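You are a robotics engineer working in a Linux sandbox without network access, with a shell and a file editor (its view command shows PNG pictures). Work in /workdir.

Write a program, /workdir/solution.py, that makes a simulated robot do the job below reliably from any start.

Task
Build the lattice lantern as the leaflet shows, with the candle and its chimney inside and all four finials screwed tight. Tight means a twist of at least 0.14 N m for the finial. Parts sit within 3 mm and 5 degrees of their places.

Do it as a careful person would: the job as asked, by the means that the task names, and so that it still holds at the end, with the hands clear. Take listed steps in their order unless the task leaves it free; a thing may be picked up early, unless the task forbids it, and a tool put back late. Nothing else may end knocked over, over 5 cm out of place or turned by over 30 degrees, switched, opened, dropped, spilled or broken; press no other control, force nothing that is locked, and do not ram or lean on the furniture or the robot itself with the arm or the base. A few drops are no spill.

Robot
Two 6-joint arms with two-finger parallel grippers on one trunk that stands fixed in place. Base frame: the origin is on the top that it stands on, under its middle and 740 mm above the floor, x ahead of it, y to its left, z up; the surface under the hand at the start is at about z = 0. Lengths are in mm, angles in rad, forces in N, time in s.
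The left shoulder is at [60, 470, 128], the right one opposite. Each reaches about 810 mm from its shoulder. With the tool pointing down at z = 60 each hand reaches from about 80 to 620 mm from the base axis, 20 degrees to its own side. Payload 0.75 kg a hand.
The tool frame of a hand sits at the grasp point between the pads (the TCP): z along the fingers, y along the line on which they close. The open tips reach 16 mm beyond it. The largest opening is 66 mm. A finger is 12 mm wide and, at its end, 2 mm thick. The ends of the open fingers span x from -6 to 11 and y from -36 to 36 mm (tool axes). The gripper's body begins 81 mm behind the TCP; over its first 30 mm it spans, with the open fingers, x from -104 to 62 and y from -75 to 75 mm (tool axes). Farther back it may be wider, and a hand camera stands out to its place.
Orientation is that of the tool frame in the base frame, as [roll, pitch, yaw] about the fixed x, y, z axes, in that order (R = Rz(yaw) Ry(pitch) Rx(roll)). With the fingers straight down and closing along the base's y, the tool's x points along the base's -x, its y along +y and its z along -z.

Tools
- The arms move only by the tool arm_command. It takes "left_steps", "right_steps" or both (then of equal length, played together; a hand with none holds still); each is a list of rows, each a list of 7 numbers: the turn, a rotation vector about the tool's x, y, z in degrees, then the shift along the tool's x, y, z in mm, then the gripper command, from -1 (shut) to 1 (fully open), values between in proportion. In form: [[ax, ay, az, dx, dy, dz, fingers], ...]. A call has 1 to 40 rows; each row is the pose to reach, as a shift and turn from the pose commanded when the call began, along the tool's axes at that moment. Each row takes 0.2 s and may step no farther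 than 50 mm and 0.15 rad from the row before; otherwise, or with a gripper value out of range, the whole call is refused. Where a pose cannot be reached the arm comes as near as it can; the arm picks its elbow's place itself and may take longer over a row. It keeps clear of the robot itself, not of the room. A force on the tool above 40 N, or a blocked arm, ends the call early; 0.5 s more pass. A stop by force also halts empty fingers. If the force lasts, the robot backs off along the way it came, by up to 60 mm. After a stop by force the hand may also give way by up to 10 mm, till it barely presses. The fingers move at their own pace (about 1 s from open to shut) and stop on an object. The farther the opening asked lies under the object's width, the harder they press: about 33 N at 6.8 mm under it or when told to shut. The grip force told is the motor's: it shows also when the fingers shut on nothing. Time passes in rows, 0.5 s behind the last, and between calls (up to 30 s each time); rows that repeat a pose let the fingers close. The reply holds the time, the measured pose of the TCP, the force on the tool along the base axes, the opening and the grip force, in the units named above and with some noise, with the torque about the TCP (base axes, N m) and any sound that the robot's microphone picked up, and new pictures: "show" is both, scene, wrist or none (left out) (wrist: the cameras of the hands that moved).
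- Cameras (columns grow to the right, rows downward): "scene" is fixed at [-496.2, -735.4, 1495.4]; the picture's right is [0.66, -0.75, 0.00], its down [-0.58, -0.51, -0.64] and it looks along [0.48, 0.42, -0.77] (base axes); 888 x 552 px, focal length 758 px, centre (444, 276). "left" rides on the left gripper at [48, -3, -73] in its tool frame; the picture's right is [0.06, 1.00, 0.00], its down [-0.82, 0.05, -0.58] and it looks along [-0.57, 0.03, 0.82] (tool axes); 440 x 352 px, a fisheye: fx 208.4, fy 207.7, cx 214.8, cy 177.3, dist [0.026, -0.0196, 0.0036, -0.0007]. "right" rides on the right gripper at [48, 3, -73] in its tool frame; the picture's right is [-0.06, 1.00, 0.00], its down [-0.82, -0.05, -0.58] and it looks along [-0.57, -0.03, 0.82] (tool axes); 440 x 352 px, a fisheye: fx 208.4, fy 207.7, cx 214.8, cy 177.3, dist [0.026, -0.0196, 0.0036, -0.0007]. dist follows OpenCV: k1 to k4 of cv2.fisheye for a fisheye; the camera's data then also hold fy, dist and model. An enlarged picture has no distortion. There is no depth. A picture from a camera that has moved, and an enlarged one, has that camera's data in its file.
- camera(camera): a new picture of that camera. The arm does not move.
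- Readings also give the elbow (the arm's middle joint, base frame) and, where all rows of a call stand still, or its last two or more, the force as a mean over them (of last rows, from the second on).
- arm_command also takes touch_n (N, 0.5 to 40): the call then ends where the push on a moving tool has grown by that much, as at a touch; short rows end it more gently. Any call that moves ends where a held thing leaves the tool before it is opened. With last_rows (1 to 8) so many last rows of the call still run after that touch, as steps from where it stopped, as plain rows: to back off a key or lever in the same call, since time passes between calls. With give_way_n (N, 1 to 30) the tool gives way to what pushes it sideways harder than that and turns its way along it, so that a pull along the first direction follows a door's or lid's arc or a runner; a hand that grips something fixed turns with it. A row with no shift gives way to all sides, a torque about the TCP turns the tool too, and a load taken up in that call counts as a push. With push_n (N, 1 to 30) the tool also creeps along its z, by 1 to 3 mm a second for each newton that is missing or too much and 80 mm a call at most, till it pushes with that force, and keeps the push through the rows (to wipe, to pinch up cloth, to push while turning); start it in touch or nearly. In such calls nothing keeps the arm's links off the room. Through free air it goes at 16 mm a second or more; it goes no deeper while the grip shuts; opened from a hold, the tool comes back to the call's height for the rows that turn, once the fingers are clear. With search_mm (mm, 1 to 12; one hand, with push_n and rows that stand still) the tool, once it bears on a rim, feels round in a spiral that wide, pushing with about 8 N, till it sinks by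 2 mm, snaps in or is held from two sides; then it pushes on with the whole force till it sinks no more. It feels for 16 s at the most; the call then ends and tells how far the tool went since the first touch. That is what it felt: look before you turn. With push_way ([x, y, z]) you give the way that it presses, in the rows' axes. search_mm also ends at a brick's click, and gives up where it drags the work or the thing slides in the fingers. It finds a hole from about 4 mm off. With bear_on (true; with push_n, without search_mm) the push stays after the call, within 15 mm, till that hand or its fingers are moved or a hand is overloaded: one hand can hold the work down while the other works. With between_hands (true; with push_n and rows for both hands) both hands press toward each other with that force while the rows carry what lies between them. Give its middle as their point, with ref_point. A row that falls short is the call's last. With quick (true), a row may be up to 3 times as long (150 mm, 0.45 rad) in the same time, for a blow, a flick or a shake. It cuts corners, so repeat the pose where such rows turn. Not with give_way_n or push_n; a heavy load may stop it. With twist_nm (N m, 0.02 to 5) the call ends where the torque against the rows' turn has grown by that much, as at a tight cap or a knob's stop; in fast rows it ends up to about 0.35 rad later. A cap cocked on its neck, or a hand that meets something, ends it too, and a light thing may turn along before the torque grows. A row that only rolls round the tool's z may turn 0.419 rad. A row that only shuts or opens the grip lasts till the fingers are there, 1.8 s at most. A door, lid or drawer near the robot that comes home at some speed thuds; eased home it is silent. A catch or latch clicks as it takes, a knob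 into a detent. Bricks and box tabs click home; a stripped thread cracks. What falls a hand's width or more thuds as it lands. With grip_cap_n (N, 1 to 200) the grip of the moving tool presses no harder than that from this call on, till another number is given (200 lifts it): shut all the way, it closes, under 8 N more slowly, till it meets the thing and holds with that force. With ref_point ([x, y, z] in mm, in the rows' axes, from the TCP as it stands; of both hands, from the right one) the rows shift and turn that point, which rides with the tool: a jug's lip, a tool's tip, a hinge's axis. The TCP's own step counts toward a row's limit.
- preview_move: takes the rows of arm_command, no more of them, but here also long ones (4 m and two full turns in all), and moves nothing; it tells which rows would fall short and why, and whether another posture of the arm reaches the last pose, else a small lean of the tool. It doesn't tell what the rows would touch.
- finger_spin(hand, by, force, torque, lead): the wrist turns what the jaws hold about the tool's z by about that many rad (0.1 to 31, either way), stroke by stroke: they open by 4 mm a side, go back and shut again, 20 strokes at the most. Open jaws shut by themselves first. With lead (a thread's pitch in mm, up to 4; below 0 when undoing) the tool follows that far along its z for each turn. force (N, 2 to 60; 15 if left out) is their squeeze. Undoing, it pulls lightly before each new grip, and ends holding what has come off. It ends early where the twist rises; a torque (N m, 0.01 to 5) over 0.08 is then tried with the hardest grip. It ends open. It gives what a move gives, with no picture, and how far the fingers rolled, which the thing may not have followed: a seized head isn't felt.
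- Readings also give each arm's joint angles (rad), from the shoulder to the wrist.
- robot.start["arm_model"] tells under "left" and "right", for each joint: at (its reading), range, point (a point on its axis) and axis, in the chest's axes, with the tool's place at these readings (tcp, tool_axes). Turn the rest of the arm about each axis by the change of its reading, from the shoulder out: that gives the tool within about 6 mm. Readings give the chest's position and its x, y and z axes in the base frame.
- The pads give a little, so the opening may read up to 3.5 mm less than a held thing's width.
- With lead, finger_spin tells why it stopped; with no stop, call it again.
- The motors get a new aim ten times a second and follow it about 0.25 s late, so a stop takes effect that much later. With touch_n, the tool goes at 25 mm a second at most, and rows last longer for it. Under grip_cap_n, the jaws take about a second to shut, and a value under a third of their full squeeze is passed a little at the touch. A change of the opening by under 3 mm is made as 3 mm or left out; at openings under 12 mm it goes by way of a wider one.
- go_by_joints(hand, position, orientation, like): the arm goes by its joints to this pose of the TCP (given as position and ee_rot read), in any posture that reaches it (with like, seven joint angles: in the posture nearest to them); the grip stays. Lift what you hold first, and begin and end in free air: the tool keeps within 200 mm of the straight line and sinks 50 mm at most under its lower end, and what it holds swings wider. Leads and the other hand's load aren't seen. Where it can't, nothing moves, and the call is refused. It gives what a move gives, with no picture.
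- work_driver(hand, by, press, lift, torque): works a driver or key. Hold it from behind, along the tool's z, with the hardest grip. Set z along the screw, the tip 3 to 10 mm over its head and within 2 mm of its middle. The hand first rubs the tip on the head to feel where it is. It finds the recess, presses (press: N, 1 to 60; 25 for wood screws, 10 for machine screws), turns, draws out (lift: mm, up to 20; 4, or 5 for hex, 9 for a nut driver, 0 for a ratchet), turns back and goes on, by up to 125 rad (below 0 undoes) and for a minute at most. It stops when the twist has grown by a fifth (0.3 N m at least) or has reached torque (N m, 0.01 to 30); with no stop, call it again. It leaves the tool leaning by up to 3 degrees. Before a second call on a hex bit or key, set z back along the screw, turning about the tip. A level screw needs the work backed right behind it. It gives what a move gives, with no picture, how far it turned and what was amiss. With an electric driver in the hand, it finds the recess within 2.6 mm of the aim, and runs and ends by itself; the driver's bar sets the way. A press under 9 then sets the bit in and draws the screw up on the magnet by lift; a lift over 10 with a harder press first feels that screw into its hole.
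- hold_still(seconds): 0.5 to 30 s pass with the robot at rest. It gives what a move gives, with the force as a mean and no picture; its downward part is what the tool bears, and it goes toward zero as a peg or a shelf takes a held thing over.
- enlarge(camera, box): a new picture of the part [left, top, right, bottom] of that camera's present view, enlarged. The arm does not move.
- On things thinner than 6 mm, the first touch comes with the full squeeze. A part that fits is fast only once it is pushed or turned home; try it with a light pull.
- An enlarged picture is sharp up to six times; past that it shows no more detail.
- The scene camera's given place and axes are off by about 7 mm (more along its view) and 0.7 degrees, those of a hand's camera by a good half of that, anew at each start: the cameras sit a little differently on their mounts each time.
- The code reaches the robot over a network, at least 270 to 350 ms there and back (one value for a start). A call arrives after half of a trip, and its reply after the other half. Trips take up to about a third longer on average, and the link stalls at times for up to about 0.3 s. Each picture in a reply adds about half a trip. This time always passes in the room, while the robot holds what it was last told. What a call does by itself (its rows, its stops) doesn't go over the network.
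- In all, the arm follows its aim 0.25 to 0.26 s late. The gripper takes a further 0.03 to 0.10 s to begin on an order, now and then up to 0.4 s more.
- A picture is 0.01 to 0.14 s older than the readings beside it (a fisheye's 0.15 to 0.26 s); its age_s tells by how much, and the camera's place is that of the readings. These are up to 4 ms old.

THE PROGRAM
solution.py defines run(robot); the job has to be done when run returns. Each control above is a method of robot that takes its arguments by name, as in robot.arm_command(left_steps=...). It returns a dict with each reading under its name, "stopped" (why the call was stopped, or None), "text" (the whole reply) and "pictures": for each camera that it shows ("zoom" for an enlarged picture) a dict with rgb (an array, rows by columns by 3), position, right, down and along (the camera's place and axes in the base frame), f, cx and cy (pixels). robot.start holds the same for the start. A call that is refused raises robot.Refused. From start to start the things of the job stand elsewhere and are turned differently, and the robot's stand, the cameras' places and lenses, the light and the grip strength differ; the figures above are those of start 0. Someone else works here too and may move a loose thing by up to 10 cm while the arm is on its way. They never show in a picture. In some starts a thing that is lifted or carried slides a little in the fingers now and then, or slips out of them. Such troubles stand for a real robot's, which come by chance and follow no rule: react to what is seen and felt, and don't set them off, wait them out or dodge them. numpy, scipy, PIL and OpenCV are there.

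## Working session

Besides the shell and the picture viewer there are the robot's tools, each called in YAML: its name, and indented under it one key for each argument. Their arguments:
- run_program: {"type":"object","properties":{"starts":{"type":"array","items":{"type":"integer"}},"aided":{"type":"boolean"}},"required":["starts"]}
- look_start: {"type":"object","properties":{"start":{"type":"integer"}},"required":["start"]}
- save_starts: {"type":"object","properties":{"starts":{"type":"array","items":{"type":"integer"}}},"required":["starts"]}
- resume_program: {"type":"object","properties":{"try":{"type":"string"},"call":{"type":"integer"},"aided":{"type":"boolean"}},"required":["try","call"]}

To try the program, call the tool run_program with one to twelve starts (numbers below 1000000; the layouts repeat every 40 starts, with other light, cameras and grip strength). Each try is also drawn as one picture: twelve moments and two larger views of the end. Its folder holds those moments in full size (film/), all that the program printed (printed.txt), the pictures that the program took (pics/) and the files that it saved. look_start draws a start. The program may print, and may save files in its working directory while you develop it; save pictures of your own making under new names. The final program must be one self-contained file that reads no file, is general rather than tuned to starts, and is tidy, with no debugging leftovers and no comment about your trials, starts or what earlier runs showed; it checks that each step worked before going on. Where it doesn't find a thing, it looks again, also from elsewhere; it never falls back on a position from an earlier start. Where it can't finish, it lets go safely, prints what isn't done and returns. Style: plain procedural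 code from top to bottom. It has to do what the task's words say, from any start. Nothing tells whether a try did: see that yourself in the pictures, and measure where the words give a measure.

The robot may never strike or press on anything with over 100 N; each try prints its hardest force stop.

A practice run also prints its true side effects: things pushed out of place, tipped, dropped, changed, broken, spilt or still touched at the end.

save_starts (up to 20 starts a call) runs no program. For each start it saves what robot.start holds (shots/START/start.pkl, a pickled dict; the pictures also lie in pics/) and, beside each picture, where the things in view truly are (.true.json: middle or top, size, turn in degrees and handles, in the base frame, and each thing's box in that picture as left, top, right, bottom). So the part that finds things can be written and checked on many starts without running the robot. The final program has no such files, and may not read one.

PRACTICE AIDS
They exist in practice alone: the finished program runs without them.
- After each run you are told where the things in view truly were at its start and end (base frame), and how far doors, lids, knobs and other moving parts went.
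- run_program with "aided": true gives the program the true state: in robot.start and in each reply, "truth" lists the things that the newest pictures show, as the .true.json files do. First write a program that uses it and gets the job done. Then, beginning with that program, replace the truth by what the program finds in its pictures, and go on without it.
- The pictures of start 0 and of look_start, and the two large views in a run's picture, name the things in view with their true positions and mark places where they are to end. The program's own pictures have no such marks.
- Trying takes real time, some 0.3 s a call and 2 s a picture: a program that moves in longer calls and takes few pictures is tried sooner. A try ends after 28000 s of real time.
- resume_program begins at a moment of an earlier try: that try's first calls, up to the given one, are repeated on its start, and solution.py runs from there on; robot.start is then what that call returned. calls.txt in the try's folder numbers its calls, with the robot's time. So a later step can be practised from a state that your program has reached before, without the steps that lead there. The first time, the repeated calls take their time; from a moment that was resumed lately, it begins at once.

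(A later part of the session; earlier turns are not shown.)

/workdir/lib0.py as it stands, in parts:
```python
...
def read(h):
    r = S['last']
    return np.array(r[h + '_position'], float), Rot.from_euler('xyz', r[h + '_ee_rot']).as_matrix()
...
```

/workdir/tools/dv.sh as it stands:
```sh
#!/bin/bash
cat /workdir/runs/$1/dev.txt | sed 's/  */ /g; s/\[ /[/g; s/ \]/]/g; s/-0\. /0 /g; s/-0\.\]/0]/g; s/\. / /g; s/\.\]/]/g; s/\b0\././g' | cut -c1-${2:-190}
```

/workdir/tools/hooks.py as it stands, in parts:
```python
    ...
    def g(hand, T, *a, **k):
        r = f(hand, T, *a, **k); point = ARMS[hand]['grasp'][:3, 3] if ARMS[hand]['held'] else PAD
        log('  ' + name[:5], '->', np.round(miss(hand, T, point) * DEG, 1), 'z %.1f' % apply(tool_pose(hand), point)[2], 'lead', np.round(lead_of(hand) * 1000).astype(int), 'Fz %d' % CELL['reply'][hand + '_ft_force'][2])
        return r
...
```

```bash
cd /workdir && cat src/a_math.py src/b_shapes.py src/c_vision.py
```

```text
from contextlib import suppress
from functools import partial
from itertools import product

import cv2
import numpy as np
from scipy.optimize import least_squares
from scipy.spatial import ConvexHull
from scipy.spatial.transform import Rotation

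UP = np.array([0.0, 0.0, 1.0])
HANDS = ("left", "right")
CAMERAS = ("left", "right", "scene")
SIDE = {"left": 1, "right": -1}
OTHER = {"left": "right", "right": "left"}
CORNERS = ((1, 1), (-1, 1), (-1, -1), (1, -1))


# ---------------------------------------------------------------- poses (4 x 4 matrices, mm and rad)

def unit(v):
    return v / (length(v)[..., None] + 1e-12)


def length(v):
    return np.sqrt(np.einsum("...i,...i", v, v))


def pose(place=(0, 0, 0), axes=None):
    T = np.eye(4)
    T[:3, 3] = place
    if axes is not None:
        T[:3, :3] = axes
    return T


def shift(x=0.0, y=0.0, z=0.0):
    return pose((x, y, z))


def turn(x=0.0, y=0.0, z=0.0):
    return pose(axes=cv2.Rodrigues(np.array([x, y, z], float))[0])


def inverse(T):
    return pose(-T[:3, 3] @ T[:3, :3], T[:3, :3].T)


def apply(T, points):
    return np.asarray(points, float) @ T[:3, :3].T + T[:3, 3]


def nudged(T, step):
    """T shifted by step[:3] and turned about its own origin by step[3:], both along the base axes."""
    return pose(T[:3, 3] + step[:3], turn(*step[3:])[:3, :3] @ T[:3, :3])


def difference(A, B):
    """The step that nudges B to A."""
    return np.r_[A[:3, 3] - B[:3, 3], Rotation.from_matrix(A[:3, :3] @ B[:3, :3].T).as_rotvec()]


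def yaw_of(T):
    return np.arctan2(T[1, 0] - T[0, 1], T[0, 0] + T[1, 1])


def lean_of(T):
    return np.arccos(np.clip(T[2, 2], -1, 1))


# ---------------------------------------------------------------- shapes of the parts and of the robot

def block(x0, x1, y0, y1, z0, z1):
    return [(x, y, z) for x in (x0, x1) for y in (y0, y1) for z in (z0, z1)]


def drum(radius, z0, z1, x=0.0, y=0.0, sides=12):
    angles = np.arange(sides) * 2 * np.pi / sides
    return [(x + radius * np.cos(a), y + radius * np.sin(a), z) for a in angles for z in (z0, z1)]


def square(half, z, x=0.0, y=0.0):
    return [(x + a * half, y + b * half, z) for a, b in CORNERS]


def outline(points):
    return list(zip(points, points[1:] + points[:1]))


def lathe(profile, x=0.0, y=0.0):
    """The cones of a turned shape, from its (radius, height) pairs."""
    return [(x, y, *a, *b) for a, b in zip(profile, profile[1:])]


def along(a, b, spacing):
    count = max(1, round(length(np.subtract(b, a)) / spacing))
    return np.asarray(a) + np.outer((np.arange(count) + 0.5) / count, np.subtract(b, a))


def solid(corners):
    """A convex solid: its planes, points along its edges and a sphere round it."""
    corners = np.array(corners, float)
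    hull = ConvexHull(corners)
    points = [corners]
    for face, triangle in enumerate(hull.simplices):
        for k, neighbour in enumerate(hull.neighbors[face]):
            if face < neighbour and hull.equations[face, :3] @ hull.equations[neighbour, :3] < 0.999:
                a, b = corners[np.delete(triangle, k)]
                points.append(along(a, b, max(6, length(b - a) / 25)))
    middle = (corners.min(0) + corners.max(0)) / 2
    return {"planes": np.unique(hull.equations.round(5), axis=0), "points": np.insert(np.vstack(points), 3, 1, 1),
            "middle": np.r_[middle, 1], "radius": length(corners - middle).max(), "corners": corners}


def shape(solids, lines=(), rings=(), cones=(), spacing=3.0):
    """Solids for hiding and clearance; straight edges, circles (x, y, z, radius) and cones to look for."""
    points, ways = [np.zeros((0, 3))], [np.zeros((0, 3))]
    for a, b in lines:
        points.append(along(a, b, spacing))
        ways.append(np.tile(unit(np.subtract(b, a)), (len(points[-1]), 1)))
    for x, y, z, radius in rings:
        angles = np.linspace(0, 2 * np.pi, max(12, round(2 * np.pi * radius / spacing)), endpoint=False)
        points.append(np.c_[x + radius * np.cos(angles), y + radius * np.sin(angles), z + 0 * angles])
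        ways.append(np.c_[-np.sin(angles), np.cos(angles), 0 * angles])
    return {"solids": [solid(s) for s in solids], "corners": np.vstack(solids), "points": np.vstack(points),
            "ways": np.vstack(ways), "cones": cones, "spacing": spacing}


RODS = [(52.0 * a, 52.0 * b) for a, b in CORNERS]
ROD_TIP = 162.0
FINGER = [(-3.5, 8.5, 0, 1.5, 16), (-8.3, 12, 0.7, 8, 0), (-19, 20, 4.5, 22, -30), (-30, 30, 7, 26, -55),
          (-21, 21, 7, 26, -68)]
FINIAL_TOP = [(4.5, 12.5), (8.5, 19), (5.8, 26), (0.5, 30)]
LEAFLET = [(0, -210, 0), (0, 210, 0), (148.5, 210, 257), (148.5, -210, 257)]
SHAPES = {
    "base": shape([block(-75, 75, -75, 75, 0, 22)] + [drum(2.6, 18, ROD_TIP, x, y, 6) for x, y in RODS],
                  outline(square(74.7, 22)) + [e for x, y in RODS for e in outline(square(11.4, 22, x, y))],
                  [(0, 0, 26, 30.35), (0, 0, 26, 34.7)] + [(x, y, ROD_TIP, 1.6) for x, y in RODS],
                  [c for x, y in RODS for c in lathe([(2.35, 24), (2.35, ROD_TIP - 2)], x, y)]),
    "lantern": shape([block(-88, 88, -88, 88, 0, 22), block(-83, 83, -83, 83, 0, 185)]),
    "rod": shape([drum(2.6, 110, ROD_TIP, sides=6)], [], [(0, 0, ROD_TIP, 1.6)], lathe([(2.35, 24), (2.35, ROD_TIP - 2)])),
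    "cup": shape([drum(30, 0, 10, sides=16), drum(1, 10, 18, sides=4)], [],
                 [(0, 0, 18, 29.5), (0, 0, 18, 26.75), (0, 0, 12, 19), (0, 0, 12, 16.5), (0, 0, 0, 29.7)],
                 lathe([(29.7, 0), (29.7, 18)]), 2),
    "candle": shape([drum(16, 0, 60)], [], [(0, 0, 0, 15.8), (0, 0, 60, 15.8)], lathe([(15.9, 0), (15.9, 60)]), 2),
    "wick": shape([drum(0.5, 60, 68, sides=4)], cones=lathe([(0.8, 61), (0.8, 67.5)]), spacing=0.5),
    "chimney": shape([drum(26, 0, 105, sides=16)], [], [(0, 0, 105, 26), (0, 0, 105, 24), (0, 0, 0, 26)],
                     lathe([(26, 0), (26, 105)]), 2),
    "post": shape([block(a * 3.4, a * 11, b * 3.4, b * 11, 0, 125) for a, b in CORNERS] + [block(-6, 6, -6, 6, 0, 125)],
                  [e for a, b in CORNERS for z in (0, 125) for e in outline(square(3.65, z, a * 7.1, b * 7.1))]
                  + outline(square(2.95, 125))
                  + [((a * x, b * y, 0), (a * x, b * y, 125)) for a, b in CORNERS
                     for x, y in ((10.75, 10.75), (10.75, 3.45), (3.45, 10.75))], spacing=2.5),
    "panel": shape([block(-45.3, 45.3, -2.5, 2.5, 0, 118)],
                   [e for y in (-2.5, 2.5) for w, z in ((45, 0), (37, 8))
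                    for e in outline([(-w, y, z), (w, y, z), (w, y, 118 - z), (-w, y, 118 - z)])]),
    "peg": shape([drum(2.8, 0, 40, sides=6)]),
    "holder": shape([block(-35, 35, a * 3.3, a * 11.3, 0, 16) for a in (-1, 1)]),
    "frame": shape([block(-67, 67, a * 37, a * 67, 0, 12) for a in (-1, 1)]
                   + [block(a * 37, a * 67, -67, 67, 0, 12) for a in (-1, 1)],
                   [e for half in (66.6, 37) for z in (0, 12) for e in outline(square(half, z))],
                   [(x, y, 12, 3.45) for x, y in RODS]),
    "hood": shape([square(40, 6) + square(40, 8) + square(13, 29), drum(11, 29, 48), drum(12.5, 48, 51),
                   block(-35.5, 35.5, -35.5, 35.5, 0, 6)],
                  [e for half, z in ((40, 7.8), (35.3, 0), (13, 28.8)) for e in outline(square(half, z))]
                  + list(zip(square(40, 7.8), square(13, 28.8))),
                  [(0, 0, 50.5, 12.5), (0, 0, 48, 12.5), (0, 0, 29, 11)], lathe([(11, 29), (11, 48)]), 2),
    "finial": shape([drum(11, 0, 10), [p for r, z in FINIAL_TOP for p in drum(r, z, z, sides=8)]], [],
                    [(0, 0, 0, 10.8), (0, 0, 9.8, 10.8), (0, 0, 0, 2.5)],
                    lathe([(10.8, 0), (10.8, 9.8)]) + lathe(FINIAL_TOP), 1),
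    "board": shape([block(-148, 148, -375, 375, 0, 12)], outline([(147 * a, 374 * b, 12) for a, b in CORNERS]), spacing=8),
    "leaflet": shape([LEAFLET + [(148.5, -210, 0), (148.5, 210, 0)]], outline(LEAFLET), spacing=6),
    "room": shape([block(-200, 900, -900, 900, -30, 0), drum(54, 0, 50), drum(24, 50, 700)]
                  + [drum(*tier, 60, y, 8) for y in (-470, 470) for tier in ((104, 0, 22), (62, 22, 82), (45, 82, 160))]),
    "margin": shape([drum(36, 50, 700)]
                    + [drum(*tier, 60, y, 20) for y in (-470, 470) for tier in ((114, 25, 93), (65, 93, 180))]),
    "unknown": shape([block(100, 570, -550, 420, 0, 185),
                      block(490, 700, -345, 170, 0, 0) + block(640, 850, -345, 170, 260, 260)]),
    "upper arm": shape([block(-25, 25, -45, 45, 60, 250), block(-25, 85, -45, 45, 250, 325)]),
    "forearm": shape([block(0, 200, -40, 40, -40, 40), block(200, 320, -35, 35, -25, 25)]),
    "hand": shape([block(-20, 20, -75, 75, -96, -68), block(-36, 36, -22, 22, -130, -80), block(36, 62, -12, 12, -90, -69),
                   block(-22, 22, -28, 28, -215, -130), block(-106, -36, -22, 22, -135, -95)]),
    "finger+": shape([[p for x0, x1, y0, y1, z in FINGER for p in block(x0, x1, y0, y1, z, z)]]),
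    "finger-": shape([[p for x0, x1, y0, y1, z in FINGER for p in block(x0, x1, -y0, -y1, z, z)]]),
    "finger tips": shape([drum(1, -100, -99)],
                         [((x0, a * y0, z0), (x1, a * y1, z1)) for a in (-1, 1) for x0, y0, z0, x1, y1, z1 in
                          ((-1, 32.9, 16, 7.5, 32.9, 16), (-1.4, 33, 15, -5.5, 33.7, 0), (8.5, 35.9, 15, 12, 41, 0))],
                         spacing=1),
}




# ---------------------------------------------------------------- pictures and the fitting of shapes to them

def camera_pose(picture):
    axes = np.array([picture["right"], picture["down"], picture["along"]], float).T
    return pose(picture["position"], Rotation.from_matrix(axes).as_matrix())


def make_view(picture, T):
    """A picture without distortion, ready for the search for edges; T is where its camera is believed to be."""
    return {"T": T, "f": picture["f"], "centre": np.array([picture["cx"], picture["cy"]]) - 0.5,
            "rgb": np.array(picture["rgb"], np.uint8), "maps": {}, "robot": []}


def smooth(image):
    return cv2.GaussianBlur(np.float32(image), (0, 0), 0.7)


def gradients(image, glass):
    """How a picture changes along its rows and its columns; glass shows by its green tint more than by its shade."""
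    image = smooth(image)
    if glass:
        red, green, _ = cv2.split(cv2.GaussianBlur(image, (0, 0), 0.8))
        image = np.dstack([0.3 * image, 3200 * (green - red) / (green + red + 40)])
    return [cv2.Sobel(image, -1, *order, scale=0.125) for order in ((1, 0), (0, 1))]


def project(view, points):
    local = apply(inverse(view["T"]), points)
    return view["centre"] + view["f"] * local[..., :2] / np.maximum(local[..., 2:], 1.0)


def rays(view, pixels):
    flat = (np.asarray(pixels, float) - view["centre"]) / view["f"]
    return unit(np.concatenate([flat, np.ones_like(flat[..., :1])], -1) @ view["T"][:3, :3].T)


def inside(view, pixels, margin=3):
    return np.all((pixels > margin) & (pixels < np.array(view["rgb"].shape[1::-1]) - 1 - margin), -1)


def sample(image, pixels):
    pixels = pixels.astype(np.float32)
    return cv2.remap(image, pixels[..., 0], pixels[..., 1], cv2.INTER_LINEAR, borderMode=cv2.BORDER_CONSTANT)


def contour(thing, eye):
    """Points on the edges and on the outline of a thing as seen from eye, with the direction of the edge at each."""
    form = SHAPES[thing["kind"]]
    ex, ey, ez = apply(inverse(thing["T"]), eye)
    points, ways = [form["points"]], [form["ways"]]
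    for x, y, r0, z0, r1, z1 in form["cones"]:
        cosine = (r0 + (r1 - r0) / (z1 - z0) * (ez - z0)) / (np.hypot(ex - x, ey - y) + 1e-6)
        for sign in (-1, 1) if abs(cosine) < 0.95 else ():
            angle = np.arctan2(ey - y, ex - x) + sign * np.arccos(cosine)
            a, b = [np.array([x + r * np.cos(angle), y + r * np.sin(angle), z]) for r, z in ((r0, z0), (r1, z1))]
            points.append(along(a, b, form["spacing"]))
            ways.append(np.tile(unit(b - a), (len(points[-1]), 1)))
    return apply(thing["T"], np.vstack(points)), np.vstack(ways) @ thing["T"][:3, :3].T


def hidden(eye, points, things):
    """Which of the points the things hide from eye."""
    covered = np.zeros(len(points), bool)
    for thing in [thing for thing in things if thing["kind"] not in ("chimney", "margin", "unknown")]:
        back = inverse(thing["T"])
        start = apply(back, eye)
        sight = apply(back, points) - start
        ways = unit(sight)
        for body in SHAPES[thing["kind"]]["solids"]:
            to_middle = body["middle"][:3] - start
            near = np.flatnonzero(~covered & (to_middle @ to_middle - (ways @ to_middle) ** 2 < body["radius"] ** 2))
            if len(near):
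                outside = body["planes"] @ np.r_[start, 1] + thing.get("shrink", 0.5)
                slope = sight[near] @ body["planes"][:, :3].T
                crossing = -outside / np.where(np.abs(slope) < 1e-9, 1e-9, slope)
                enter = np.where(slope < 0, crossing, 0).max(1)
                leave = np.where(slope >= 0, crossing, 1).min(1)
                covered[near] = np.maximum(enter, 22 / length(sight[near])) < np.minimum(leave, 1)
    return covered


def find_edges(view, thing, things, reach):
    """Look across the thing's visible contour, reach mm either way, for the strongest edges that run along it."""
    eye = view["T"][:3, 3]
    points, ways = contour(thing, eye)
    pixels = project(view, points)
    local = apply(inverse(view["T"]), points)
    keep = inside(view, pixels) & (local[:, 2] > 15) & (np.abs(np.sum(unit(points - eye) * ways, 1)) < 0.99)
    keep[keep] = ~hidden(eye, points[keep], things + view["robot"])
    if keep.sum() < 4:
        return None
    points, ways, pixels, local = points[keep], ways[keep], pixels[keep], local[keep]
    stride = project(view, points + 0.1 * ways) - pixels
    tangent = unit(stride)
    normal = tangent[:, ::-1] * (1, -1)
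    slope = np.c_[normal, -np.sum(normal * local[:, :2], 1) / local[:, 2]] * view["f"] / local[:, 2:]
    scale = length(slope)
    span = int(np.clip(reach * np.percentile(scale, 80), 4, 70))
    strip = pixels[:, None] + np.arange(-span, span + 1)[:, None] * normal[:, None]
    left, top, right, bottom = np.maximum(np.r_[strip.min((0, 1)) - 6, strip.max((0, 1)) + 7], 0).astype(int)
    dx, dy = [sum(sample(image, strip - (left, top) + k * tangent[:, None]) for k in (-2, 0, 2)) / 3
              for image in gradients(view["rgb"][top:bottom, left:right], thing["kind"] == "chimney")]
    across = length(dx * normal[:, None, :1] + dy * normal[:, None, 1:])
    clean = np.maximum(across - 1.5 * length(dx * tangent[:, None, :1] + dy * tangent[:, None, 1:]) - 0.7, 0)
    strength = clean / (clean + 2.5 + 0.04 * sample(view["rgb"], strip).mean(2))
    before, here, after = across[:, :-2], across[:, 1:-1], across[:, 2:]
    strength = strength[:, 1:-1] * ((here > before) & (here >= after))
    offset = np.arange(1 - span, span) + np.clip((after - before) / (2 * np.abs(2 * here - before - after) + 1e-6), -1, 1)
    best = np.argsort(-strength, 1)[:, :6]
    return {"view": view, "thing": thing, "points": points, "slope": slope @ view["T"][:3, :3].T, "scale": scale,
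            "offset": np.take_along_axis(offset, best, 1), "strength": np.take_along_axis(strength, best, 1),
            "weight": np.minimum(1, length(stride) * 10 * SHAPES[thing["kind"]]["spacing"] / 4)}


def freedom(members, spread, about=None, axes=None):
    """Things or views that may move as one: by about spread (three shifts, three turns), round the point about."""
    basis = np.kron(np.eye(2), np.eye(3) if axes is None else axes) * np.array(spread, float)
    basis = basis[:, np.flatnonzero(spread)]
    return {"members": members, "basis": basis, "moved": np.zeros(basis.shape[1]),
            "about": np.array(members[0]["T"][:3, 3] if about is None else about, float)}


def displace(members, about, step):
    for member in members:
        member["T"] = nudged(pose(about), step) @ pose(-about) @ member["T"]


def edge_slopes(edges, free):
    """How far, in pixels, each contour point goes across its edge for each of the free motions."""
    sign = sum((member is edges["thing"]) - (member is edges["view"]) for member in free["members"])
    return sign * np.c_[edges["slope"], np.cross(edges["points"] - free["about"], edges["slope"])] @ free["basis"]


def match(steps, slopes, offset, strength, blur):
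    """For each trial step and contour point: how well an edge matches it, and where that edge is."""
    score = strength * np.exp(-0.5 * ((offset - (steps @ slopes.T)[..., None]) / blur[:, None]) ** 2)
    return score.max(2), offset[np.arange(len(offset)), score.argmax(2)]


def fit(views, targets, things, frees, reaches=(6, 2.5, 1.5)):
    """Move what is free till the targets' contours lie on edges in the views. Gives the share that does, 0 to 1."""
    things = things + [t for t in targets if not any(t is other for other in things)]
    random = np.random.default_rng(0)
    for stage, reach in enumerate(reaches):
        found = [e for e in (find_edges(v, t, things, reach) for v in views for t in targets) if e]
        if not found:
            for item in views + targets:
                item["support"] = 0.0
            return 0.0
        offset, strength, weight, scale = [np.concatenate([e[key] for e in found])
                                           for key in ("offset", "strength", "weight", "scale")]
        slopes = np.vstack([np.hstack([edge_slopes(e, free) for free in frees]) for e in found])
        moved = np.concatenate([free["moved"] for free in frees])
        sharp = np.hypot(0.7, 0.25 * scale)
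        steps = np.zeros((1, len(moved)))
        if stage == 0 and reach > 3:
            few = slice(None, None, 1 + len(weight) // 300)
            trials = random.normal(size=(1200, len(moved))) * random.uniform(0.4, 1.3, (1200, 1))
            blur = np.hypot(sharp, 0.1 * reach * scale)[few]
            scores = match(trials, slopes[few], offset[few], strength[few], blur)[0] @ weight[few]
            steps = np.vstack([steps, trials[np.argsort(-scores)[:24]]])
        for blur in np.array([0.2, 0.15, 0.1, 0.07, 0.04, 0.02, 0, 0]) * reach:
            score, goal = match(steps, slopes, offset, strength, np.hypot(sharp, blur * scale))
            pull = slopes.T * (score * weight / (2 * np.hypot(sharp, blur * scale)) ** 2)[:, None]
            stiffness = pull @ slopes + np.eye(len(moved))
            steps = np.linalg.solve(stiffness, pull @ goal[..., None] - moved[:, None])[..., 0]
        score = match(steps, slopes, offset, strength, 1.3 * sharp)[0] * weight
        best = np.argmax(score.sum(1) / weight.sum() - 0.002 * length(steps + moved) ** 2)
        for free, own in zip(frees, np.split(steps[best], np.cumsum([len(free["moved"]) for free in frees]))):
            step = free["basis"] @ own
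            displace(free["members"], free["about"], step)
            free.update(moved=free["moved"] + own, about=free["about"] + step[:3])
    for item in views + targets:
        mine = np.concatenate([[item is e["view"] or item is e["thing"]] * len(e["weight"]) for e in found])
        item["support"] = score[best, mine].sum() / (weight[mine].sum() + 3)
    return score[best].sum() / (weight.sum() + 3)
```

```bash
cd /workdir && cat src/f_search.py; cat tools/env.py; cat tools/build.sh; cat tools/sub.py
```

```text
# ---------------------------------------------------------------- finding things

WORK_AREA = np.array([[50.0, -550.0], [570.0, 420.0]])
COUNTS = {"frame": 1, "hood": 1, "post": 4, "cup": 1, "candle": 1, "panel": 4, "chimney": 1, "finial": 4}
RACKS = {"post": ("peg", 55), "panel": ("holder", 45)}
TINTS = {"candle": (1, -1, 0), "finial": (0, 1, -1)}
RESTS = {  # the ways a thing can rest: its lean in degrees, the turn after which it looks the same, steps in that turn
    "base": [(0, 90, 24)], "frame": [(0, 90, 24)], "hood": [(0, 90, 15)], "cup": [(0, 360, 1)],
    "candle": [(0, 360, 1), (90, 180, 18)], "chimney": [(0, 360, 1), (90, 180, 24)],
    "post": [(0, 90, 6), (90, 180, 36)], "panel": [(0, 180, 30)],
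    "finial": [(0, 360, 1), (102, 360, 20), (140, 360, 12)]}


def ground(points):
    """The height of the table, or of the board where that lies under the points."""
    if "board" not in CELL:
        return np.full(len(points), 12.0)
    local = (points[:, :2] - CELL["board"]["T"][:2, 3]) @ CELL["board"]["T"][:2, :2]
    return 12.0 * np.all(np.abs(local) < SHAPES["board"]["corners"].max(0)[:2], 1)


def unexplained(view, known):
    """The pixels that show none of the known things, and are not on the picture's border."""
    free = np.pad(np.ones(view["rgb"].shape[:2], np.uint8)[2:, 2:], 1)
    for thing in known + view["robot"]:
        for body in SHAPES[thing["kind"]]["solids"]:
            points = apply(thing["T"], body["points"][:, :3])
            points = points[apply(inverse(view["T"]), points)[:, 2] > 20]
            if len(points) > 2 and points[:, 2].max() > 14 and thing["kind"] not in ("margin", "unknown"):
                hull = cv2.convexHull(project(view, points).round().astype(np.int32))
                cv2.polylines(cv2.fillConvexPoly(free, hull, 0), [hull], True, 0, 5)
    return free > 0


def edge_maps(view, glass):
    """For eight directions, how much each pixel speaks for an edge, as an odd number."""
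    size = 1 + 2 * max(1, round(1.3 * view["f"] / view["range"]))
    if glass not in view["maps"]:
        maps, floor, (dx, dy) = [], 2.5 + 0.04 * smooth(view["rgb"]).mean(2), gradients(view["rgb"], glass)
        for angle in np.arange(8) * np.pi / 8:
            cos, sin = float(np.cos(angle)), float(np.sin(angle))
            clean = np.maximum(length(dx * sin - dy * cos) - 1.5 * length(dx * cos + dy * sin) - 0.7, 0)
            maps.append(cv2.blur(cv2.dilate(clean / (clean + floor), np.ones((size, size))), (3, 3)))
        clutter = cv2.blur(sum(maps) / 8, (3 * size, 3 * size))
        view["maps"] = {glass: np.array([(100 * (edges - 0.6 * clutter) - 15).astype(np.int8) | 1 for edges in maps])}
    return view["maps"][glass]


def clues(view, kind, known):
    """The edges, and the small patches in the colour of this kind of thing, that no known thing accounts for."""
    free, colour = unexplained(view, known), np.zeros((1, 1), np.float32)
    if kind in TINTS:
        tint = np.log(smooth(view["rgb"]) + 12) @ np.float32(TINTS[kind])
        tinted = np.float32(free & (tint > np.percentile(np.append(tint[free], 0), 70) + 0.35))
        near, wide = [cv2.blur(tinted, (1 + int(size * view["f"] / view["range"]),) * 2) for size in (24, 90)]
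        colour = 0.7 * (near - wide)
    edges = edge_maps(view, kind == "chimney")
    edges *= free
    return edges, colour


def evidence(view, maps, colour, thing, shifts):
    """How much the view speaks for the thing after each of the small shifts, and how much of it is then in sight."""
    eye, middle = view["T"][:3, 3], middle_of(thing)
    points, ways = contour(thing, eye)
    few = np.arange(0, len(points), 1 + len(points) // 100)
    few = few[~hidden(eye, points[few], [thing])]
    pixels = project(view, points[few])
    strides = project(view, points[few] + ways[few]) - pixels
    bins = np.round(np.arctan2(strides[:, 1], strides[:, 0]) * 8 / np.pi).astype(np.int32) % 8
    cells, cell = np.unique(np.round((points[few] - middle) / (50, 50, 20)), axis=0, return_inverse=True)
    anchors = middle + cells[:, None] * (50, 50, 20)
    moved = project(view, anchors + shifts) - project(view, anchors)
    columns, rows = [np.clip(moved[..., k].round().astype(np.int32)[cell.ravel()] + pixels[:, k, None].round().astype(np.int32),
                             0, maps.shape[2 - k] - 1) for k in (0, 1)]
    values = maps.take((bins[:, None] * maps.shape[1] + rows) * maps.shape[2] + columns)
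    tint = sample(colour, project(view, middle + shifts)[None])[0]
    return [values.sum(0) / (100 * len(few) + 1) + tint, np.count_nonzero(values, 0) / (len(few) + 1)]


def resting_turns(kind):
    return [turn(z=np.radians((k - steps // 2) * period / steps)) @ turn(x=np.radians(lean))
            for lean, period, steps in RESTS[kind] for k in range(steps)]


def search(kind, views, known, centres, turns, pitch):
    """Poses of a thing that rests near one of the centres in one of the turns, the likeliest first."""
    grid = np.mgrid[-12 * pitch:12.5 * pitch:pitch, -12 * pitch:12.5 * pitch:pitch, 0:13:6].reshape(3, -1).T
    maps, found = [clues(view, kind, known) for view in views], []
    for centre, R in product(centres, turns):
        centred = pose(-middle_of({"kind": kind, "T": R})) @ R
        low = apply(centred, SHAPES[kind]["corners"]).min(0)
        levels = [ground(grid[:, :2] + centre + low[:2] * corner) for corner in CORNERS]
        shifts = grid[(grid[:, 2] >= np.min(levels, 0)) & (grid[:, 2] <= np.max(levels, 0))]
        thing = {"kind": kind, "T": shift(*centre, -low[2]) @ centred}
        total = np.zeros((2, len(shifts)))
        for view, (edges, colour) in zip(views, maps):
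            if length(view["focus"][:2] - centre) < 230 and inside(view, project(view, (*centre, -low[2])), -60):
                total += evidence(view, edges, colour, thing, shifts)
        scores = total[0] / (total[1] + 1)
        for _ in range(2):
            best = scores.argmax()
            found.append({"kind": kind, "T": pose(shifts[best]) @ thing["T"], "score": scores[best]})
            scores[length(shifts - shifts[best]) < 18] = -9
    return sorted(found, key=lambda guess: -guess["score"])


def distinct(guesses, count, apart):
    """The first few guesses that lie apart from all earlier ones."""
    chosen = []
    for guess in guesses:
        if len(chosen) < count and all(length(middle_of(guess) - middle_of(other)) > apart for other in chosen):
            chosen.append(guess)
    return chosen


def patches(area, size):
    """The middles of squares of that size that cover the area."""
    xs, ys = [along([low], [high], (high - low) / np.ceil((high - low) / size))[:, 0] for low, high in np.transpose(area)]
    return [(x, y) for y in ys for x in xs]


def unsure(views):
    """Leave the views the small error that calibration does not take away."""
    return [freedom([view], [0.4] * 3 + [0.0015] * 3, view["focus"]) for view in views]


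def refit(views, targets, frees, reaches, left_out=None):
    """Fit the targets among all known things, and leave the views where they were believed to be."""
    support = fit(views, targets, all_but(left_out), frees + unsure(views), reaches)
    for view in views:
        view["T"] = view["believed"]
    return support


def cast_about(views, targets, members, spread, about, axes=None):
    """Fit things that have moved farther than expected, from many poses round the believed one."""
    believed, basis, results = [member["T"] for member in members], freedom(members, spread, about, axes)["basis"], []
    random = np.random.default_rng(CELL["calls"])
    for count in range(30):
        step = basis @ random.normal(size=basis.shape[1]) * min(1, count / 5)
        displace(members, about, step)
        free = freedom(members, np.divide(spread, 2.5), about + step[:3], axes)
        results.append((refit(views, targets, [free], (12, 4, 1.5)), [member["T"] for member in members]))
        for member, T in zip(members, believed):
            member["T"] = T
        if results[-1][0] > 0.68:
            break
    support, poses = max(results, key=lambda result: result[0])
    for member, T in zip(members, poses):
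        member.update(T=T, support=support)


def pin_down(guess, views):
    """The best fitting pose close to a guess, also among poses that lean over the board's edge."""
    kind, centre, random = guess["kind"], middle_of(guess), np.random.default_rng(CELL["calls"])
    views = [view for view in views if inside(view, project(view, centre), -20)]
    turns = resting_turns(kind) + [pose(axes=guess["T"][:3, :3])]
    if np.ptp(ground(around(guess, 8))) > 0:
        most = 0.9 if kind == "finial" else 0.45
        turns += [turn(*np.eye(3)[k % 2] * random.uniform(-most, most)) @ turns[random.integers(len(turns))]
                  for k in range(5 * len(turns) + 60)]
    guesses = search(kind, views, all_but(guess), [centre[:2]], turns, 1.2)[:5]
    for thing in guesses:
        free = freedom([thing], [1.5, 1.5, 1.5, 0.04, 0.04, 0.08], middle_of(thing))
        refit(views, [thing], [free], (3, 2, 1.5), guess)
    return max(guesses, key=lambda thing: thing["support"])


def end_for_end(thing):
    return thing["T"] @ shift(z=SHAPES[thing["kind"]]["corners"][:, 2].max()) @ turn(x=np.pi)


def inspect(guess):
    """Look at a guess closely from several sides; on a lying candle, also for the end that has the wick."""
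    hand, views = "left" if middle_of(guess)[1] > 0 else "right", []
    park(OTHER[hand])
    for _ in range(2):
        watch(hand, middle_of(guess), [ARMS[OTHER[hand]]["joints"]], (280, 420), (0.8, 1.5), views)
        views += snap(hand, around(guess, 30))
    views += snap("scene", around(guess, 30))
    thing = pin_down(guess, views)
    if thing["kind"] == "candle" and lean_of(thing["T"]) > 1:
        wicks = [{"kind": "wick", "T": T, "candle": T} for T in (thing["T"], end_for_end(thing))]
        for wick in wicks:
            fit(views, [wick], [thing], [freedom([wick], [0.7, 0.7, 0, 0, 0, 0])], (2,))
        thing["T"] = max(wicks, key=lambda wick: wick["support"])["candle"]
    return thing


def missing(kind):
    return COUNTS[kind] - sum(thing["kind"] == kind for thing in THINGS)


def has_room(thing):
    others = [other for other in THINGS if other["kind"] in RESTS]
    return gap([thing], bodies(others)) > -4 and all(length(middle_of(thing) - middle_of(other)) > 14 for other in others)


def is_sure(thing):
    return thing["support"] > (0.33 if thing["kind"] == "chimney" else 0.42)


def find_rack(kind, views):
    """Posts and panels stand in rows of four: take the run of places, through one of the guesses, that fits best."""
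    (stand, pitch), runs = RACKS[kind], []
    guesses = search(kind, views, THINGS, patches(WORK_AREA, 100), resting_turns(kind)[:RESTS[kind][0][2]], 4)
    for guess in [pin_down(guess, views) for guess in distinct(guesses, 5, 35)]:
        row = [{"kind": kind, "T": pose(k * pitch * CELL["board"]["T"][:3, 1]) @ guess["T"]} for k in range(-3, 4)]
        supports = [refit(views, [thing], [freedom([thing], [1, 1, 1, 0.01, 0.01, 0.03], middle_of(thing))], (3, 2, 1.5))
                    for thing in row]
        runs += [(np.mean(supports[k:k + 4]), row[k:k + 4]) for k in range(4)]
    support, row = max(runs, key=lambda run: run[0])
    for thing in row if support > 0.4 else ():
        THINGS.extend([thing, {"kind": stand, "T": thing["T"]}])


def identify(kind, views, area):
    """Add to the known things those of a kind that the views show within the area."""
    guesses = search(kind, views, THINGS, patches(area, 100), resting_turns(kind), 4)
    for guess in distinct(guesses, missing(kind) + 3, 22):
        if not missing(kind) or guess["score"] < (0.22 if kind in TINTS else 0.1):
            break
        thing = pin_down(guess, views)
        if kind in TINTS or (thing["support"] > 0.28 and has_room(thing)):
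            thing = inspect(thing)
            if is_sure(thing) and has_room(thing):
                THINGS.append(thing)


def find_fixture(kind, views, xs, ys):
    """Find the board or the leaflet by its outline, from guesses at these distances from the base."""
    guesses = [{"kind": kind, "T": shift(*CELL["base"]["T"][:2, 3] + (x, y)), "support": 0} for x in xs for y in ys]
    for guess in guesses:
        if fit(views, [guess], THINGS, [freedom([guess], [18, 18, 0, 0, 0, 0.04])], (38, 10, 3)) > 0.4:
            break
    CELL[kind] = max(guesses, key=lambda guess: guess["support"])
    THINGS.append(CELL[kind])


def look_down(hand, target):
    obstacles = bodies(THINGS)
    choices = [joints for joints in viewpoints(hand, target, (330, 420), (0.9, 1.5), 1500)
               if gap(moving_parts(hand, joints), obstacles) >= 30]
    travel(hand, min(choices, key=lambda joints: abs(joints[5]) + abs(joints[3]) + 3 * tool_pose(hand, joints)[2, 2],
                     default=ARMS[hand]["joints"]))


def find_base():
    for hand in HANDS:
        look_down(hand, (340, 0, 0))
        for view in snap(hand, block(200, 500, -160, 160, 0, 100)):
            guesses = distinct(search("base", [view], [], patches([[200, -200], [500, 200]], 100), resting_turns("base"), 4), 3, 12)
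            for base in guesses:
                fit([view], [base], [], [freedom([base], [4, 4, 10, 0.04, 0.04, 0.04])], (22, 8, 3, 2))
            base = max(guesses, key=lambda guess: guess["support"])
            if base["support"] > 0.45:
                CELL["base"] = {"kind": "base", "T": shift(*base["T"][:2, 3], 12) @ turn(z=yaw_of(base["T"]))}
                return
        park(hand)
    raise Setback("the lantern's base is not to be seen")


def survey(area):
    """Pictures of an area, from the fixed camera and from the hands."""
    park_both()
    views = [view for x, y in patches(area, 270) for view in snap("scene", square(140, 30, x, y))]
    for x, y in patches(area, 200):
        hand = "left" if y > 0 else "right"
        park(OTHER[hand])
        look_down(hand, (x, y, 30))
        views += snap(hand, square(110, 40, x, y))
    return views


def look_for(kinds, areas):
    """Search one area after the other, with the hands kept high, till no thing of these kinds is missing."""
    park_both()
    THINGS[:] = all_but(UNKNOWN) + [UNKNOWN]
    try:
        for area in areas:
            views = survey(area) if any(map(missing, kinds)) else []
            if "board" not in CELL:
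                find_fixture("board", views, (-20, -80, 40), (0, -60, 60))
                find_fixture("leaflet", views, (205, 170, 240), (-115, -70, -160))
            for kind in kinds:
                if kind in RACKS and missing(kind) == 4:
                    find_rack(kind, views)
                if missing(kind):
                    identify(kind, views, area)
    finally:
        THINGS[:] = all_but(UNKNOWN)


def find_again(thing):
    """Search for a thing that has been moved or has fallen, first near the place where it last was."""
    if "seat" in thing:
        del thing.pop("seat")["part"]
    THINGS[:] = all_but(thing)
    centre = np.clip(middle_of(thing)[:2], WORK_AREA[0] + 100, WORK_AREA[1] - 100)
    look_for([thing["kind"]], [(centre - 130, centre + 130), WORK_AREA])


import os,glob
os.environ['OMP_NUM_THREADS']='1'
exec(compile(''.join(open(f).read() for f in sorted(glob.glob('/workdir/src/[a-y]_*.py'))),'/workdir/solution.py','exec'))
exec(open('/workdir/tools/dev.py').read())
def loads(f):
    out=[]
    with open(f,'rb') as h:
        while True:
            try: out.append(pickle.load(h))
            except EOFError: return out
def rundir(run): return sorted(glob.glob(f'/workdir/runs/{run}'))[-1]
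def reload_view(run,v):
    f=rundir(run)+'/jpg%d.pkl'%(v['zoom']//100)
    if f not in JPG: JPG.clear(); JPG[f]=loads(f)
    return dict(v,maps={},rgb=cv2.imdecode(np.frombuffer(JPG[f][v['zoom']%100],np.uint8),1))
JPG={}
def relink():
    for t in THINGS:
        if 'seat' in t:
            k = min(range(len(SEATS)), key=lambda k: 1000 * (SEATS[k]['kind'] != t['kind']) + length(difference(SEATS[k]['T'], t['seat']['T'])[:2])); SEATS[k] = t['seat']
def set_state(run,call=10**9):
    n,tag,(c,a,t)=[s for s in loads(rundir(run)+'/states.pkl') if s[0]<=call][-1]
    CELL.clear(); CELL.update(c); ARMS.update(a); THINGS[:]=[{'unknown': UNKNOWN, 'room': ROOM, 'margin': MARGIN}.get(x['kind'], x) for x in t]; return n,tag
class Fake:
    """ideal arms, no pictures"""
    Refused=ValueError
    def __init__(s,start): s.start=start; s.r=dict(start); s.T={h:pose(start[h+'_position'],Rotation.from_euler('xyz',start[h+'_ee_rot']).as_matrix()) for h in HANDS}; s.rows=0; s.n=0
    def out(s):
        for h in HANDS: s.r[h+'_position']=s.T[h][:3,3]; s.r[h+'_ee_rot']=Rotation.from_matrix(s.T[h][:3,:3]).as_euler('xyz')
        s.n+=1; return s.r
    def go_by_joints(s,hand,position,orientation): s.T[hand]=pose(position,Rotation.from_euler('xyz',orientation).as_matrix()); return s.out()
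    def arm_command(s,**k):
        for h in HANDS:
            if h+'_steps' in k:
                P=[np.eye(4)]+[nudged(np.eye(4),np.r_[r[3:6],np.radians(r[:3])]) for r in k[h+'_steps']]
                for a,b in zip(P,P[1:]): d=difference(a,b); assert length(d[:3])<=50 and (length(d[3:])<=.15 or length(d[:5])<1e-6 and abs(d[5])<.419),d
                s.T[h]=s.T[h]@P[-1]; s.rows+=len(P)-1; s.r[h+'_width']=33*(1+k[h+'_steps'][-1][6])
        return s.out()

def zooms(run): return sorted(glob.glob(rundir(run)+'/pics/*zoom.png'),key=lambda f:int(os.path.basename(f).split('_')[0]))
class Replay:
    Refused=ValueError
    def __init__(s,run):
        s.start=pickle.load(open('/workdir/shots/%d/start.pkl'%int(rundir(run).split('start')[1]),'rb')); s.R=loads(rundir(run)+'/reads.pkl')[1:]; s.Z=zooms(run)
    def arm_command(s,**k): return s.R.pop(0)
    go_by_joints=arm_command
    def enlarge(s,**k): return {'pictures':{'zoom':loadpic(s.Z.pop(0))}}
#!/bin/bash
# tools/build.sh main.py  -> dev solution.py
cd /workdir; cat src/[a-y]_*.py tools/hooks.py "$@" > solution.py; python3 -m py_compile solution.py
def sub(p,a,b):
    import glob
    p=glob.glob('/workdir/src/%s_*.py'%p)[0] if len(p)==1 else p
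    s=open(p).read(); assert s.count(a)==1,(p,a,s.count(a)); open(p,'w').write(s.replace(a,b))
def subdef(p,name,new):
    """replace the whole top-level def"""
    import glob,re
    p=glob.glob('/workdir/src/%s_*.py'%p)[0] if len(p)==1 else p
    s=open(p).read(); m=re.search(r'^def %s\(.*?(?=^\S|\Z)'%name,s,re.S|re.M); assert m,(p,name)
    open(p,'w').write(s[:m.start()]+(new.strip('\n')+'\n\n\n' if new else '')+s[m.end():])
```

```bash
cd /workdir && cat tools/hooks.py | head -120; cat tools/ev.sh; ls runs/029_start64 | head -40
```

```text
# ---- development hooks (never in the final program)
import pickle, time, traceback, os, resource
np.set_printoptions(suppress=True, linewidth=220, precision=2)
DEG = np.array([1, 1, 1, 57.3, 57.3, 57.3]); CAP = 4000
def log(*a):
    with open('dev.txt', 'a') as f: print(CELL.get('calls'), *a, file=f)
def dump(name, obj):
    with open(name, 'ab') as f: pickle.dump(obj, f)
def state(): return ({k: v for k, v in CELL.items() if k != 'robot'} | {'lenses': {c: dict(l, rgb=np.broadcast_to(np.uint8(0), l['rgb'].shape[:2] + (0,))) for c, l in CELL['lenses'].items()}}, ARMS, THINGS)
def checkpoint(tag):
    log('CHECKPOINT', tag, 'cpu', round(time.process_time()), 'clock', CELL['reply']['clock'], 'MB', resource.getrusage(0).ru_maxrss // 1024); dump('states.pkl', (CELL['calls'], tag, state()))
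def slim(v): return {k: x for k, x in v.items() if k not in ('rgb', 'seat', 'maps')}
def wrap(g):
    f = globals()[g.__name__]
    return lambda *a, **k: g(f, *a, **k)
ZOOMS = []; QUIET = []
@wrap
def snap(f, camera, points):
    vs = f(camera, points)
    for v in vs:
        v['call'] = CELL['calls']; v['zoom'] = len(ZOOMS); ZOOMS.append(0); dump('views.pkl', slim(v))
        dump('jpg%d.pkl' % (v['zoom'] // 100), cv2.imencode('.jpg', v['rgb'], [cv2.IMWRITE_JPEG_QUALITY, 93, cv2.IMWRITE_JPEG_SAMPLING_FACTOR, 0x111111])[1].tobytes())
    return vs
@wrap
def fit(f, views, targets, things, frees, reaches=(6, 2.5, 1.5)):
    before = [t['T'] for t in targets]; vb = [v['T'] for v in views]
    s = f(views, targets, things, frees, reaches)
    if not QUIET and (reaches[-1] < 2 or targets[0]['kind'] in ('board', 'leaflet', 'wick')):
        log(' fit', ' '.join('%s %.2f' % (t['kind'], t.get('support', 0)) for t in targets[:2]), '|', ' '.join('%s%s %.2f' % (v.get('camera', '?')[0], v.get('call'), v.get('support', 0)) for v in views[:3]), '|',
            *[np.round(x['basis'] @ x['moved'] * DEG, 1) for x in frees[:2]])
        dump('fits.pkl', dict(call=CELL['calls'], views=[slim(v) for v in views], targets=[slim(t) for t in targets], things=[slim(t) for t in things], before=before, vb=vb))
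    return s
@wrap
def take_readings(f, reply):
    r = f(reply); CELL['reply'] = {k: v for k, v in reply.items() if k not in ('pictures', 'arm_model')}
    dump('reads.pkl', dict(CELL['reply'], call=CELL['calls']))
    if reply['stopped']: log('STOPPED', reply['stopped'])
    if reply.get('sound'): log('SOUND', reply['sound'])
    if reply['clock'] > CAP: raise KeyboardInterrupt('dev time cap')
    return r
@wrap
def adjust(f, s):
    m = f(s); CELL['misfits'] = (len(m), len(s)); return m
@wrap
def servo(f, hand, T, point, *a):
    f(hand, T, point, *a); log('  servo', np.round(miss(hand, T, point)[:3], 1), 'z %.1f' % apply(tool_pose(hand), point)[2])
@wrap
def set_fingers(f, hand, *a):
    f(hand, *a); log('  fingers', hand, np.round(a, 1), ARMS[hand]['width'], CELL['reply'][hand + '_grasp_force'], 'z %.1f' % tool_pose(hand)[2, 3])
@wrap
def send(f, h, poses, **k):
    J = lambda T: joints_for(inverse(SHOULDERS[h]) @ T)
    q0, c0 = ARMS[h]['joints'], J(ARMS[h]['command'])
    f(h, poses, **k)
    if poses: dump('moves.pkl', dict(call=CELL['calls'], hand=h, q0=q0, c0=c0, rows=[J(T) for T in poses[-4:]], n=len(poses), q1=ARMS[h]['joints'], held=ARMS[h]['held'] and ARMS[h]['held']['kind']))
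@wrap
def pin_down(f, guess, views):
    QUIET.append(1); t = f(guess, views); QUIET.pop()
    vs = [v for v in views if inside(v, project(v, middle_of(t)), -20)]
    dump('pins.pkl', dict(call=CELL['calls'], views=[slim(v) for v in vs], targets=[slim(t)], things=[slim(x) for x in THINGS]))
    log('PIN', t['kind'], middle_of(t).round(), 'by', (middle_of(t) - middle_of(guess)).round(), 'lean %d sc %.2f s %.2f' % (np.degrees(lean_of(t['T'])), guess.get('score', 0), t['support']))
    return t
@wrap
def cast_about(f, views, targets, members, *a):
    T = members[0]['T']; s = targets[0].get('support', 0); QUIET.append(1); f(views, targets, members, *a); QUIET.pop()
    log('CAST', targets[0]['kind'], '%.2f -> %.2f' % (s, targets[0]['support']), np.round(difference(members[0]['T'], T) * DEG, 1))
    dump('fits.pkl', dict(call=CELL['calls'], views=[slim(v) for v in views], targets=[slim(t) for t in targets], things=[slim(t) for t in THINGS]))
@wrap
def survey(f, area):
    CELL['surveys'] = CELL.get('surveys', 0) + (area is WORK_AREA)
    if CELL['surveys'] > 4: raise KeyboardInterrupt('dev survey cap')
    vs = f(area); dump('surveys.pkl', dict(call=CELL['calls'], area=area, views=[slim(v) for v in vs], things=[slim(x) for x in THINGS])); log('SURVEY', np.round(area).ravel()); return vs
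def _wrap(name):
    f = globals()[name]
    def g(hand, T, *a, **k):
        r = f(hand, T, *a, **k); point = ARMS[hand]['grasp'][:3, 3] if ARMS[hand]['held'] else PAD
        log('  ' + name[:5], '->', np.round(miss(hand, T, point) * DEG, 1), 'z %.1f' % apply(tool_pose(hand), point)[2], 'lead', np.round(lead_of(hand) * 1000).astype(int), 'Fz %d' % CELL['reply'][hand + '_ft_force'][2])
        return r
    globals()[name] = g
_wrap('sway'); _wrap('move_straight')
@wrap
def carry_out(f, plans):
    plan = plans[0]
    log("PLAN", plan["thing"]["kind"], plan["hand"], 'tilt', plan["tilt"], 'w', plan['width'], 'drop', plan["drop"], 'merit %.0f' % plan["merit"], plan['start'][:3, 3].round(), 'lean %d' % np.degrees(lean_of(plan['start'])), 'seat' if 'seat' in plan else plan['end'][:3, 3].round())
    f(plans)
@wrap
def is_seated(f, seat, hand):
    t = seat['part']; ok = f(seat, hand); log('RESULT', t['kind'], ok, np.round(difference(inverse(place_of(seat)) @ t['T'], np.eye(4)) * DEG, 1), '%.2f' % t['support']); return ok
@wrap
def pull(f, *a):
    f(*a); log('BASE', CELL['base']['T'][:2, 3].round(), '%.1f %.2f' % (np.degrees(yaw_of(CELL['base']['T'])), CELL['base']['support']))
@wrap
def jog(f, *a):
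    log('JOG'); f(*a)
@wrap
def tighten(f, hand):
    n = CELL['calls']; r = f(hand); log('  twist', r, CELL['calls'] - n, '%.2f j %.2f' % (ARMS[hand]['twist'], ARMS[hand]['joints'][5]), 'base', CELL['base']['T'][:2, 3].round(1), '%.1f' % np.degrees(yaw_of(CELL['base']['T']))); return r
class Setback(Exception):
    def __init__(s, text):
        super().__init__(text)
        if 'torque' not in text: log('SETBACK', text); dump('states.pkl', (CELL['calls'], 'setback', state()))
@wrap
def persist(f, step, tries):
    f(step, tries); checkpoint(getattr(step, '__name__', 'seat%d' % sum('part' in s for s in SEATS)))
@wrap
def run(f, robot):
    try: f(robot)
    except BaseException: log(traceback.format_exc()); print(traceback.format_exc()[-200:]); checkpoint('end')
#!/bin/bash
# tools/ev.sh RUN FROM TO [pattern]
/workdir/tools/dv.sh $1 ${W:-140} | sed 's/np.float64//g; s/lead \[[^]]*\]//; s/\(\.[0-9][0-9]\)[0-9]\+/\1/g' | awk -v a=$2 -v b=$3 '$1>=a && $1<=b' | grep -E "${4:-SURVEY|PIN|PLAN|CAST|RESULT|SETBACK|BASE|JOG|SOUND}" | uniq -f1
calls.txt
dev.txt
film
film.png
fits.pkl
jpg0.pkl
jpg1.pkl
jpg2.pkl
jpg3.pkl
jpg4.pkl
moves.pkl
pics
pins.pkl
printed.txt
reads.pkl
solution.py
states.pkl
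surveys.pkl
views.pkl
```

```bash
cd /workdir && cat > /tmp/z.py <<'E'
import re,glob,numpy as np
A=[];B=[];G={}
for f in sorted(glob.glob('runs/02[89]_*/dev.txt')):
    L=open(f).read().split('\n'); zs=[];ze=[];g=[]
    for i,l in enumerate(L):
        if ' twist ' in l and 'STOPPED' not in l:
            p=[x for x in L[max(0,i-4):i] if 'fingers' in x and ' z ' in x]
            n=[x for x in L[i:i+3] if 'fingers' in x and ' z ' in x]
            if p and n:
                zs.append(float(p[-1].split()[-1])); ze.append(float(n[0].split()[-1])); g.append(float(p[-1].split()[-3]))
    if zs:
        zs=np.array(zs);ze=np.array(ze)
        print(f[5:16],len(zs),'squeeze z',np.percentile(zs,[0,25,50,75,100]).round(1),'after',np.percentile(ze,[0,25,50,75,100]).round(1),'grip',np.median(g))
E
python3 /tmp/z.py; tools/ev.sh 029_start64 1030 1075 . | cut -c1-150
```

```text
028_start44 28 squeeze z [181.3 184.7 185.6 186.  187.6] after [181.2 185.1 186.3 187.2 189.5] grip 31.0
028_start46 28 squeeze z [184.  184.8 185.3 185.9 186.9] after [183.7 184.9 185.2 186.  187.5] grip 33.0
028_start47 28 squeeze z [183.3 184.5 185.5 185.8 187.1] after [183.2 184.5 185.4 185.9 188.4] grip 29.0
028_start50 28 squeeze z [183.1 184.6 185.6 185.9 189.9] after [183.1 184.3 185.  185.8 189.5] grip 32.9
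028_start52 28 squeeze z [183.3 185.  185.4 185.7 187.7] after [183.1 184.9 185.3 185.7 188.1] grip 32.95
028_start53 28 squeeze z [183.7 185.1 185.6 186.1 187.1] after [183.2 185.2 185.6 185.9 187.8] grip 32.849999999999994
028_start55 28 squeeze z [183.7 185.5 185.8 186.  186.6] after [183.1 185.2 185.5 185.9 187.6] grip 32.9
028_start56 28 squeeze z [184.1 185.  185.4 185.7 187.6] after [183.  185.  185.4 185.9 189.3] grip 32.9
028_start57 28 squeeze z [183.5 185.  185.5 185.8 188. ] after [183.1 185.  185.6 185.7 187.5] grip 22.9
028_start58 28 squeeze z [183.5 184.8 185.6 185.8 186.7] after [183.6 184.9 185.4 185.9 188.1] grip 32.9
028_start59 28 squeeze z [182.7 185.1 185.6 186.2 187.3] after [182.  185.2 185.4 186.3 188. ] grip 26.95
028_start61 28 squeeze z [184.7 185.1 185.4 185.9 186.7] after [183.9 184.8 185.2 185.8 186.5] grip 32.95
029_start62 28 squeeze z [182.6 184.9 185.6 186.2 187.9] after [182.  184.8 185.3 185.8 188.8] grip 21.9
029_start63 28 squeeze z [182.7 185.2 185.3 185.8 187.9] after [182.3 184.9 185.3 185.8 190.3] grip 30.0
029_start64 30 squeeze z [182.7 184.4 185.6 186.2 187.9] after [182.1 184.9 185.8 186.9 189.7] grip 23.0
029_start66 14 squeeze z [182.5 184.9 185.4 185.8 187. ] after [182.5 184.8 185.1 185.8 188. ] grip 26.0
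029_start67 28 squeeze z [184.3 185.3 185.5 185.9 187.3] after [184.  184.8 185.2 185.5 187.4] grip 33.0
029_start70 28 squeeze z [184.3 185.2 185.6 186.1 187. ] after [183.8 184.9 185.6 186.1 187.6] grip 33.05
029_start71 28 squeeze z [183.3 184.7 185.8 186.1 187.9] after [181.7 184.4 185.4 186.5 187.5] grip 33.0
029_start72 28 squeeze z [184.6 185.4 185.6 186.2 188. ] after [184.4 185.2 185.5 186.  191.2] grip 33.0
029_start73 28 squeeze z [183.1 185.2 185.6 186.2 187.7] after [182.6 184.9 185.6 186.1 191.2] grip 33.0
029_start74 21 squeeze z [183.6 184.6 185.4 186.9 188.1] after [182.9 185.  185.9 186.5 189.1] grip 32.8
1030 twist False 1 .07 j 2.74 base [283.3 .6] -.7
1031 fingers left [34] 33.5 .0 z 186.0
1034 fit finial .42 base .33 | l1033 .43 s1034 .00 | [-.1 .1 1.1 0 0 0] [.1 -.1 0 0 0 0]
1035 servo [-.4 1.8 -1.2] z 174.7
1036 servo [-.1 1.9 -1.2] z 174.7
1037 servo [-.3 .6 0] z 173.5
1039 fingers left [0 33] 19.6 23.4 z 185.6
1040 twist False 1 .05 j 2.74 base [282.6 1.3] -1.0
1041 fingers left [34] 33.5 .0 z 185.0
1044 fit finial .47 base .33 | l1043 .44 s1044 .00 | [.1 .1 .2 0 0 0] [-.1 0 0 0 0 0]
1045 servo [.3 -.6 1.6] z 171.9
1046 servo [.3 .4 .4] z 173.1
1047 servo [0 1 -1.4] z 174.9
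1048 servo [-1.3 .6 -1.4] z 174.9
1049 fingers left [0 33] 19.6 22.5 z 186.8
1050 STOPPED stopped in row 15 (left hand): the held thing left the tool; the commanded pose is now the measured one
1050 SETBACK stopped in row 15 (left hand): the held thing left the tool; the commanded pose is now the measured one
1056 twist False 7 .05 j -.72 base [283 2.2] -.8
1057 fingers left [34] 34.0 .1 z 187.0
1064 CAST base .05 -> .59 [5.5 4.3 0 0 0 -11]
1064 fit finial .10 base .21 | l1060 .31 s1061 .00 | [.2 0 .8 0 0 0] [-.4 -.4 0 0 0 -.1]
1065 servo [5.7 4 -1.6] z 175.1
1066 servo [.9 .7 -1.6] z 175.1
1067 servo [-.8 -1 -.4] z 173.9
1068 servo [-.8 -.7 .9] z 172.6
1069 fingers left [0 33] 19.6 23.1 z 184.5
1070 STOPPED stopped in row 3 (left hand): the held thing left the tool; the commanded pose is now the measured one
1070 SETBACK stopped in row 3 (left hand): the held thing left the tool; the commanded pose is now the measured one
```

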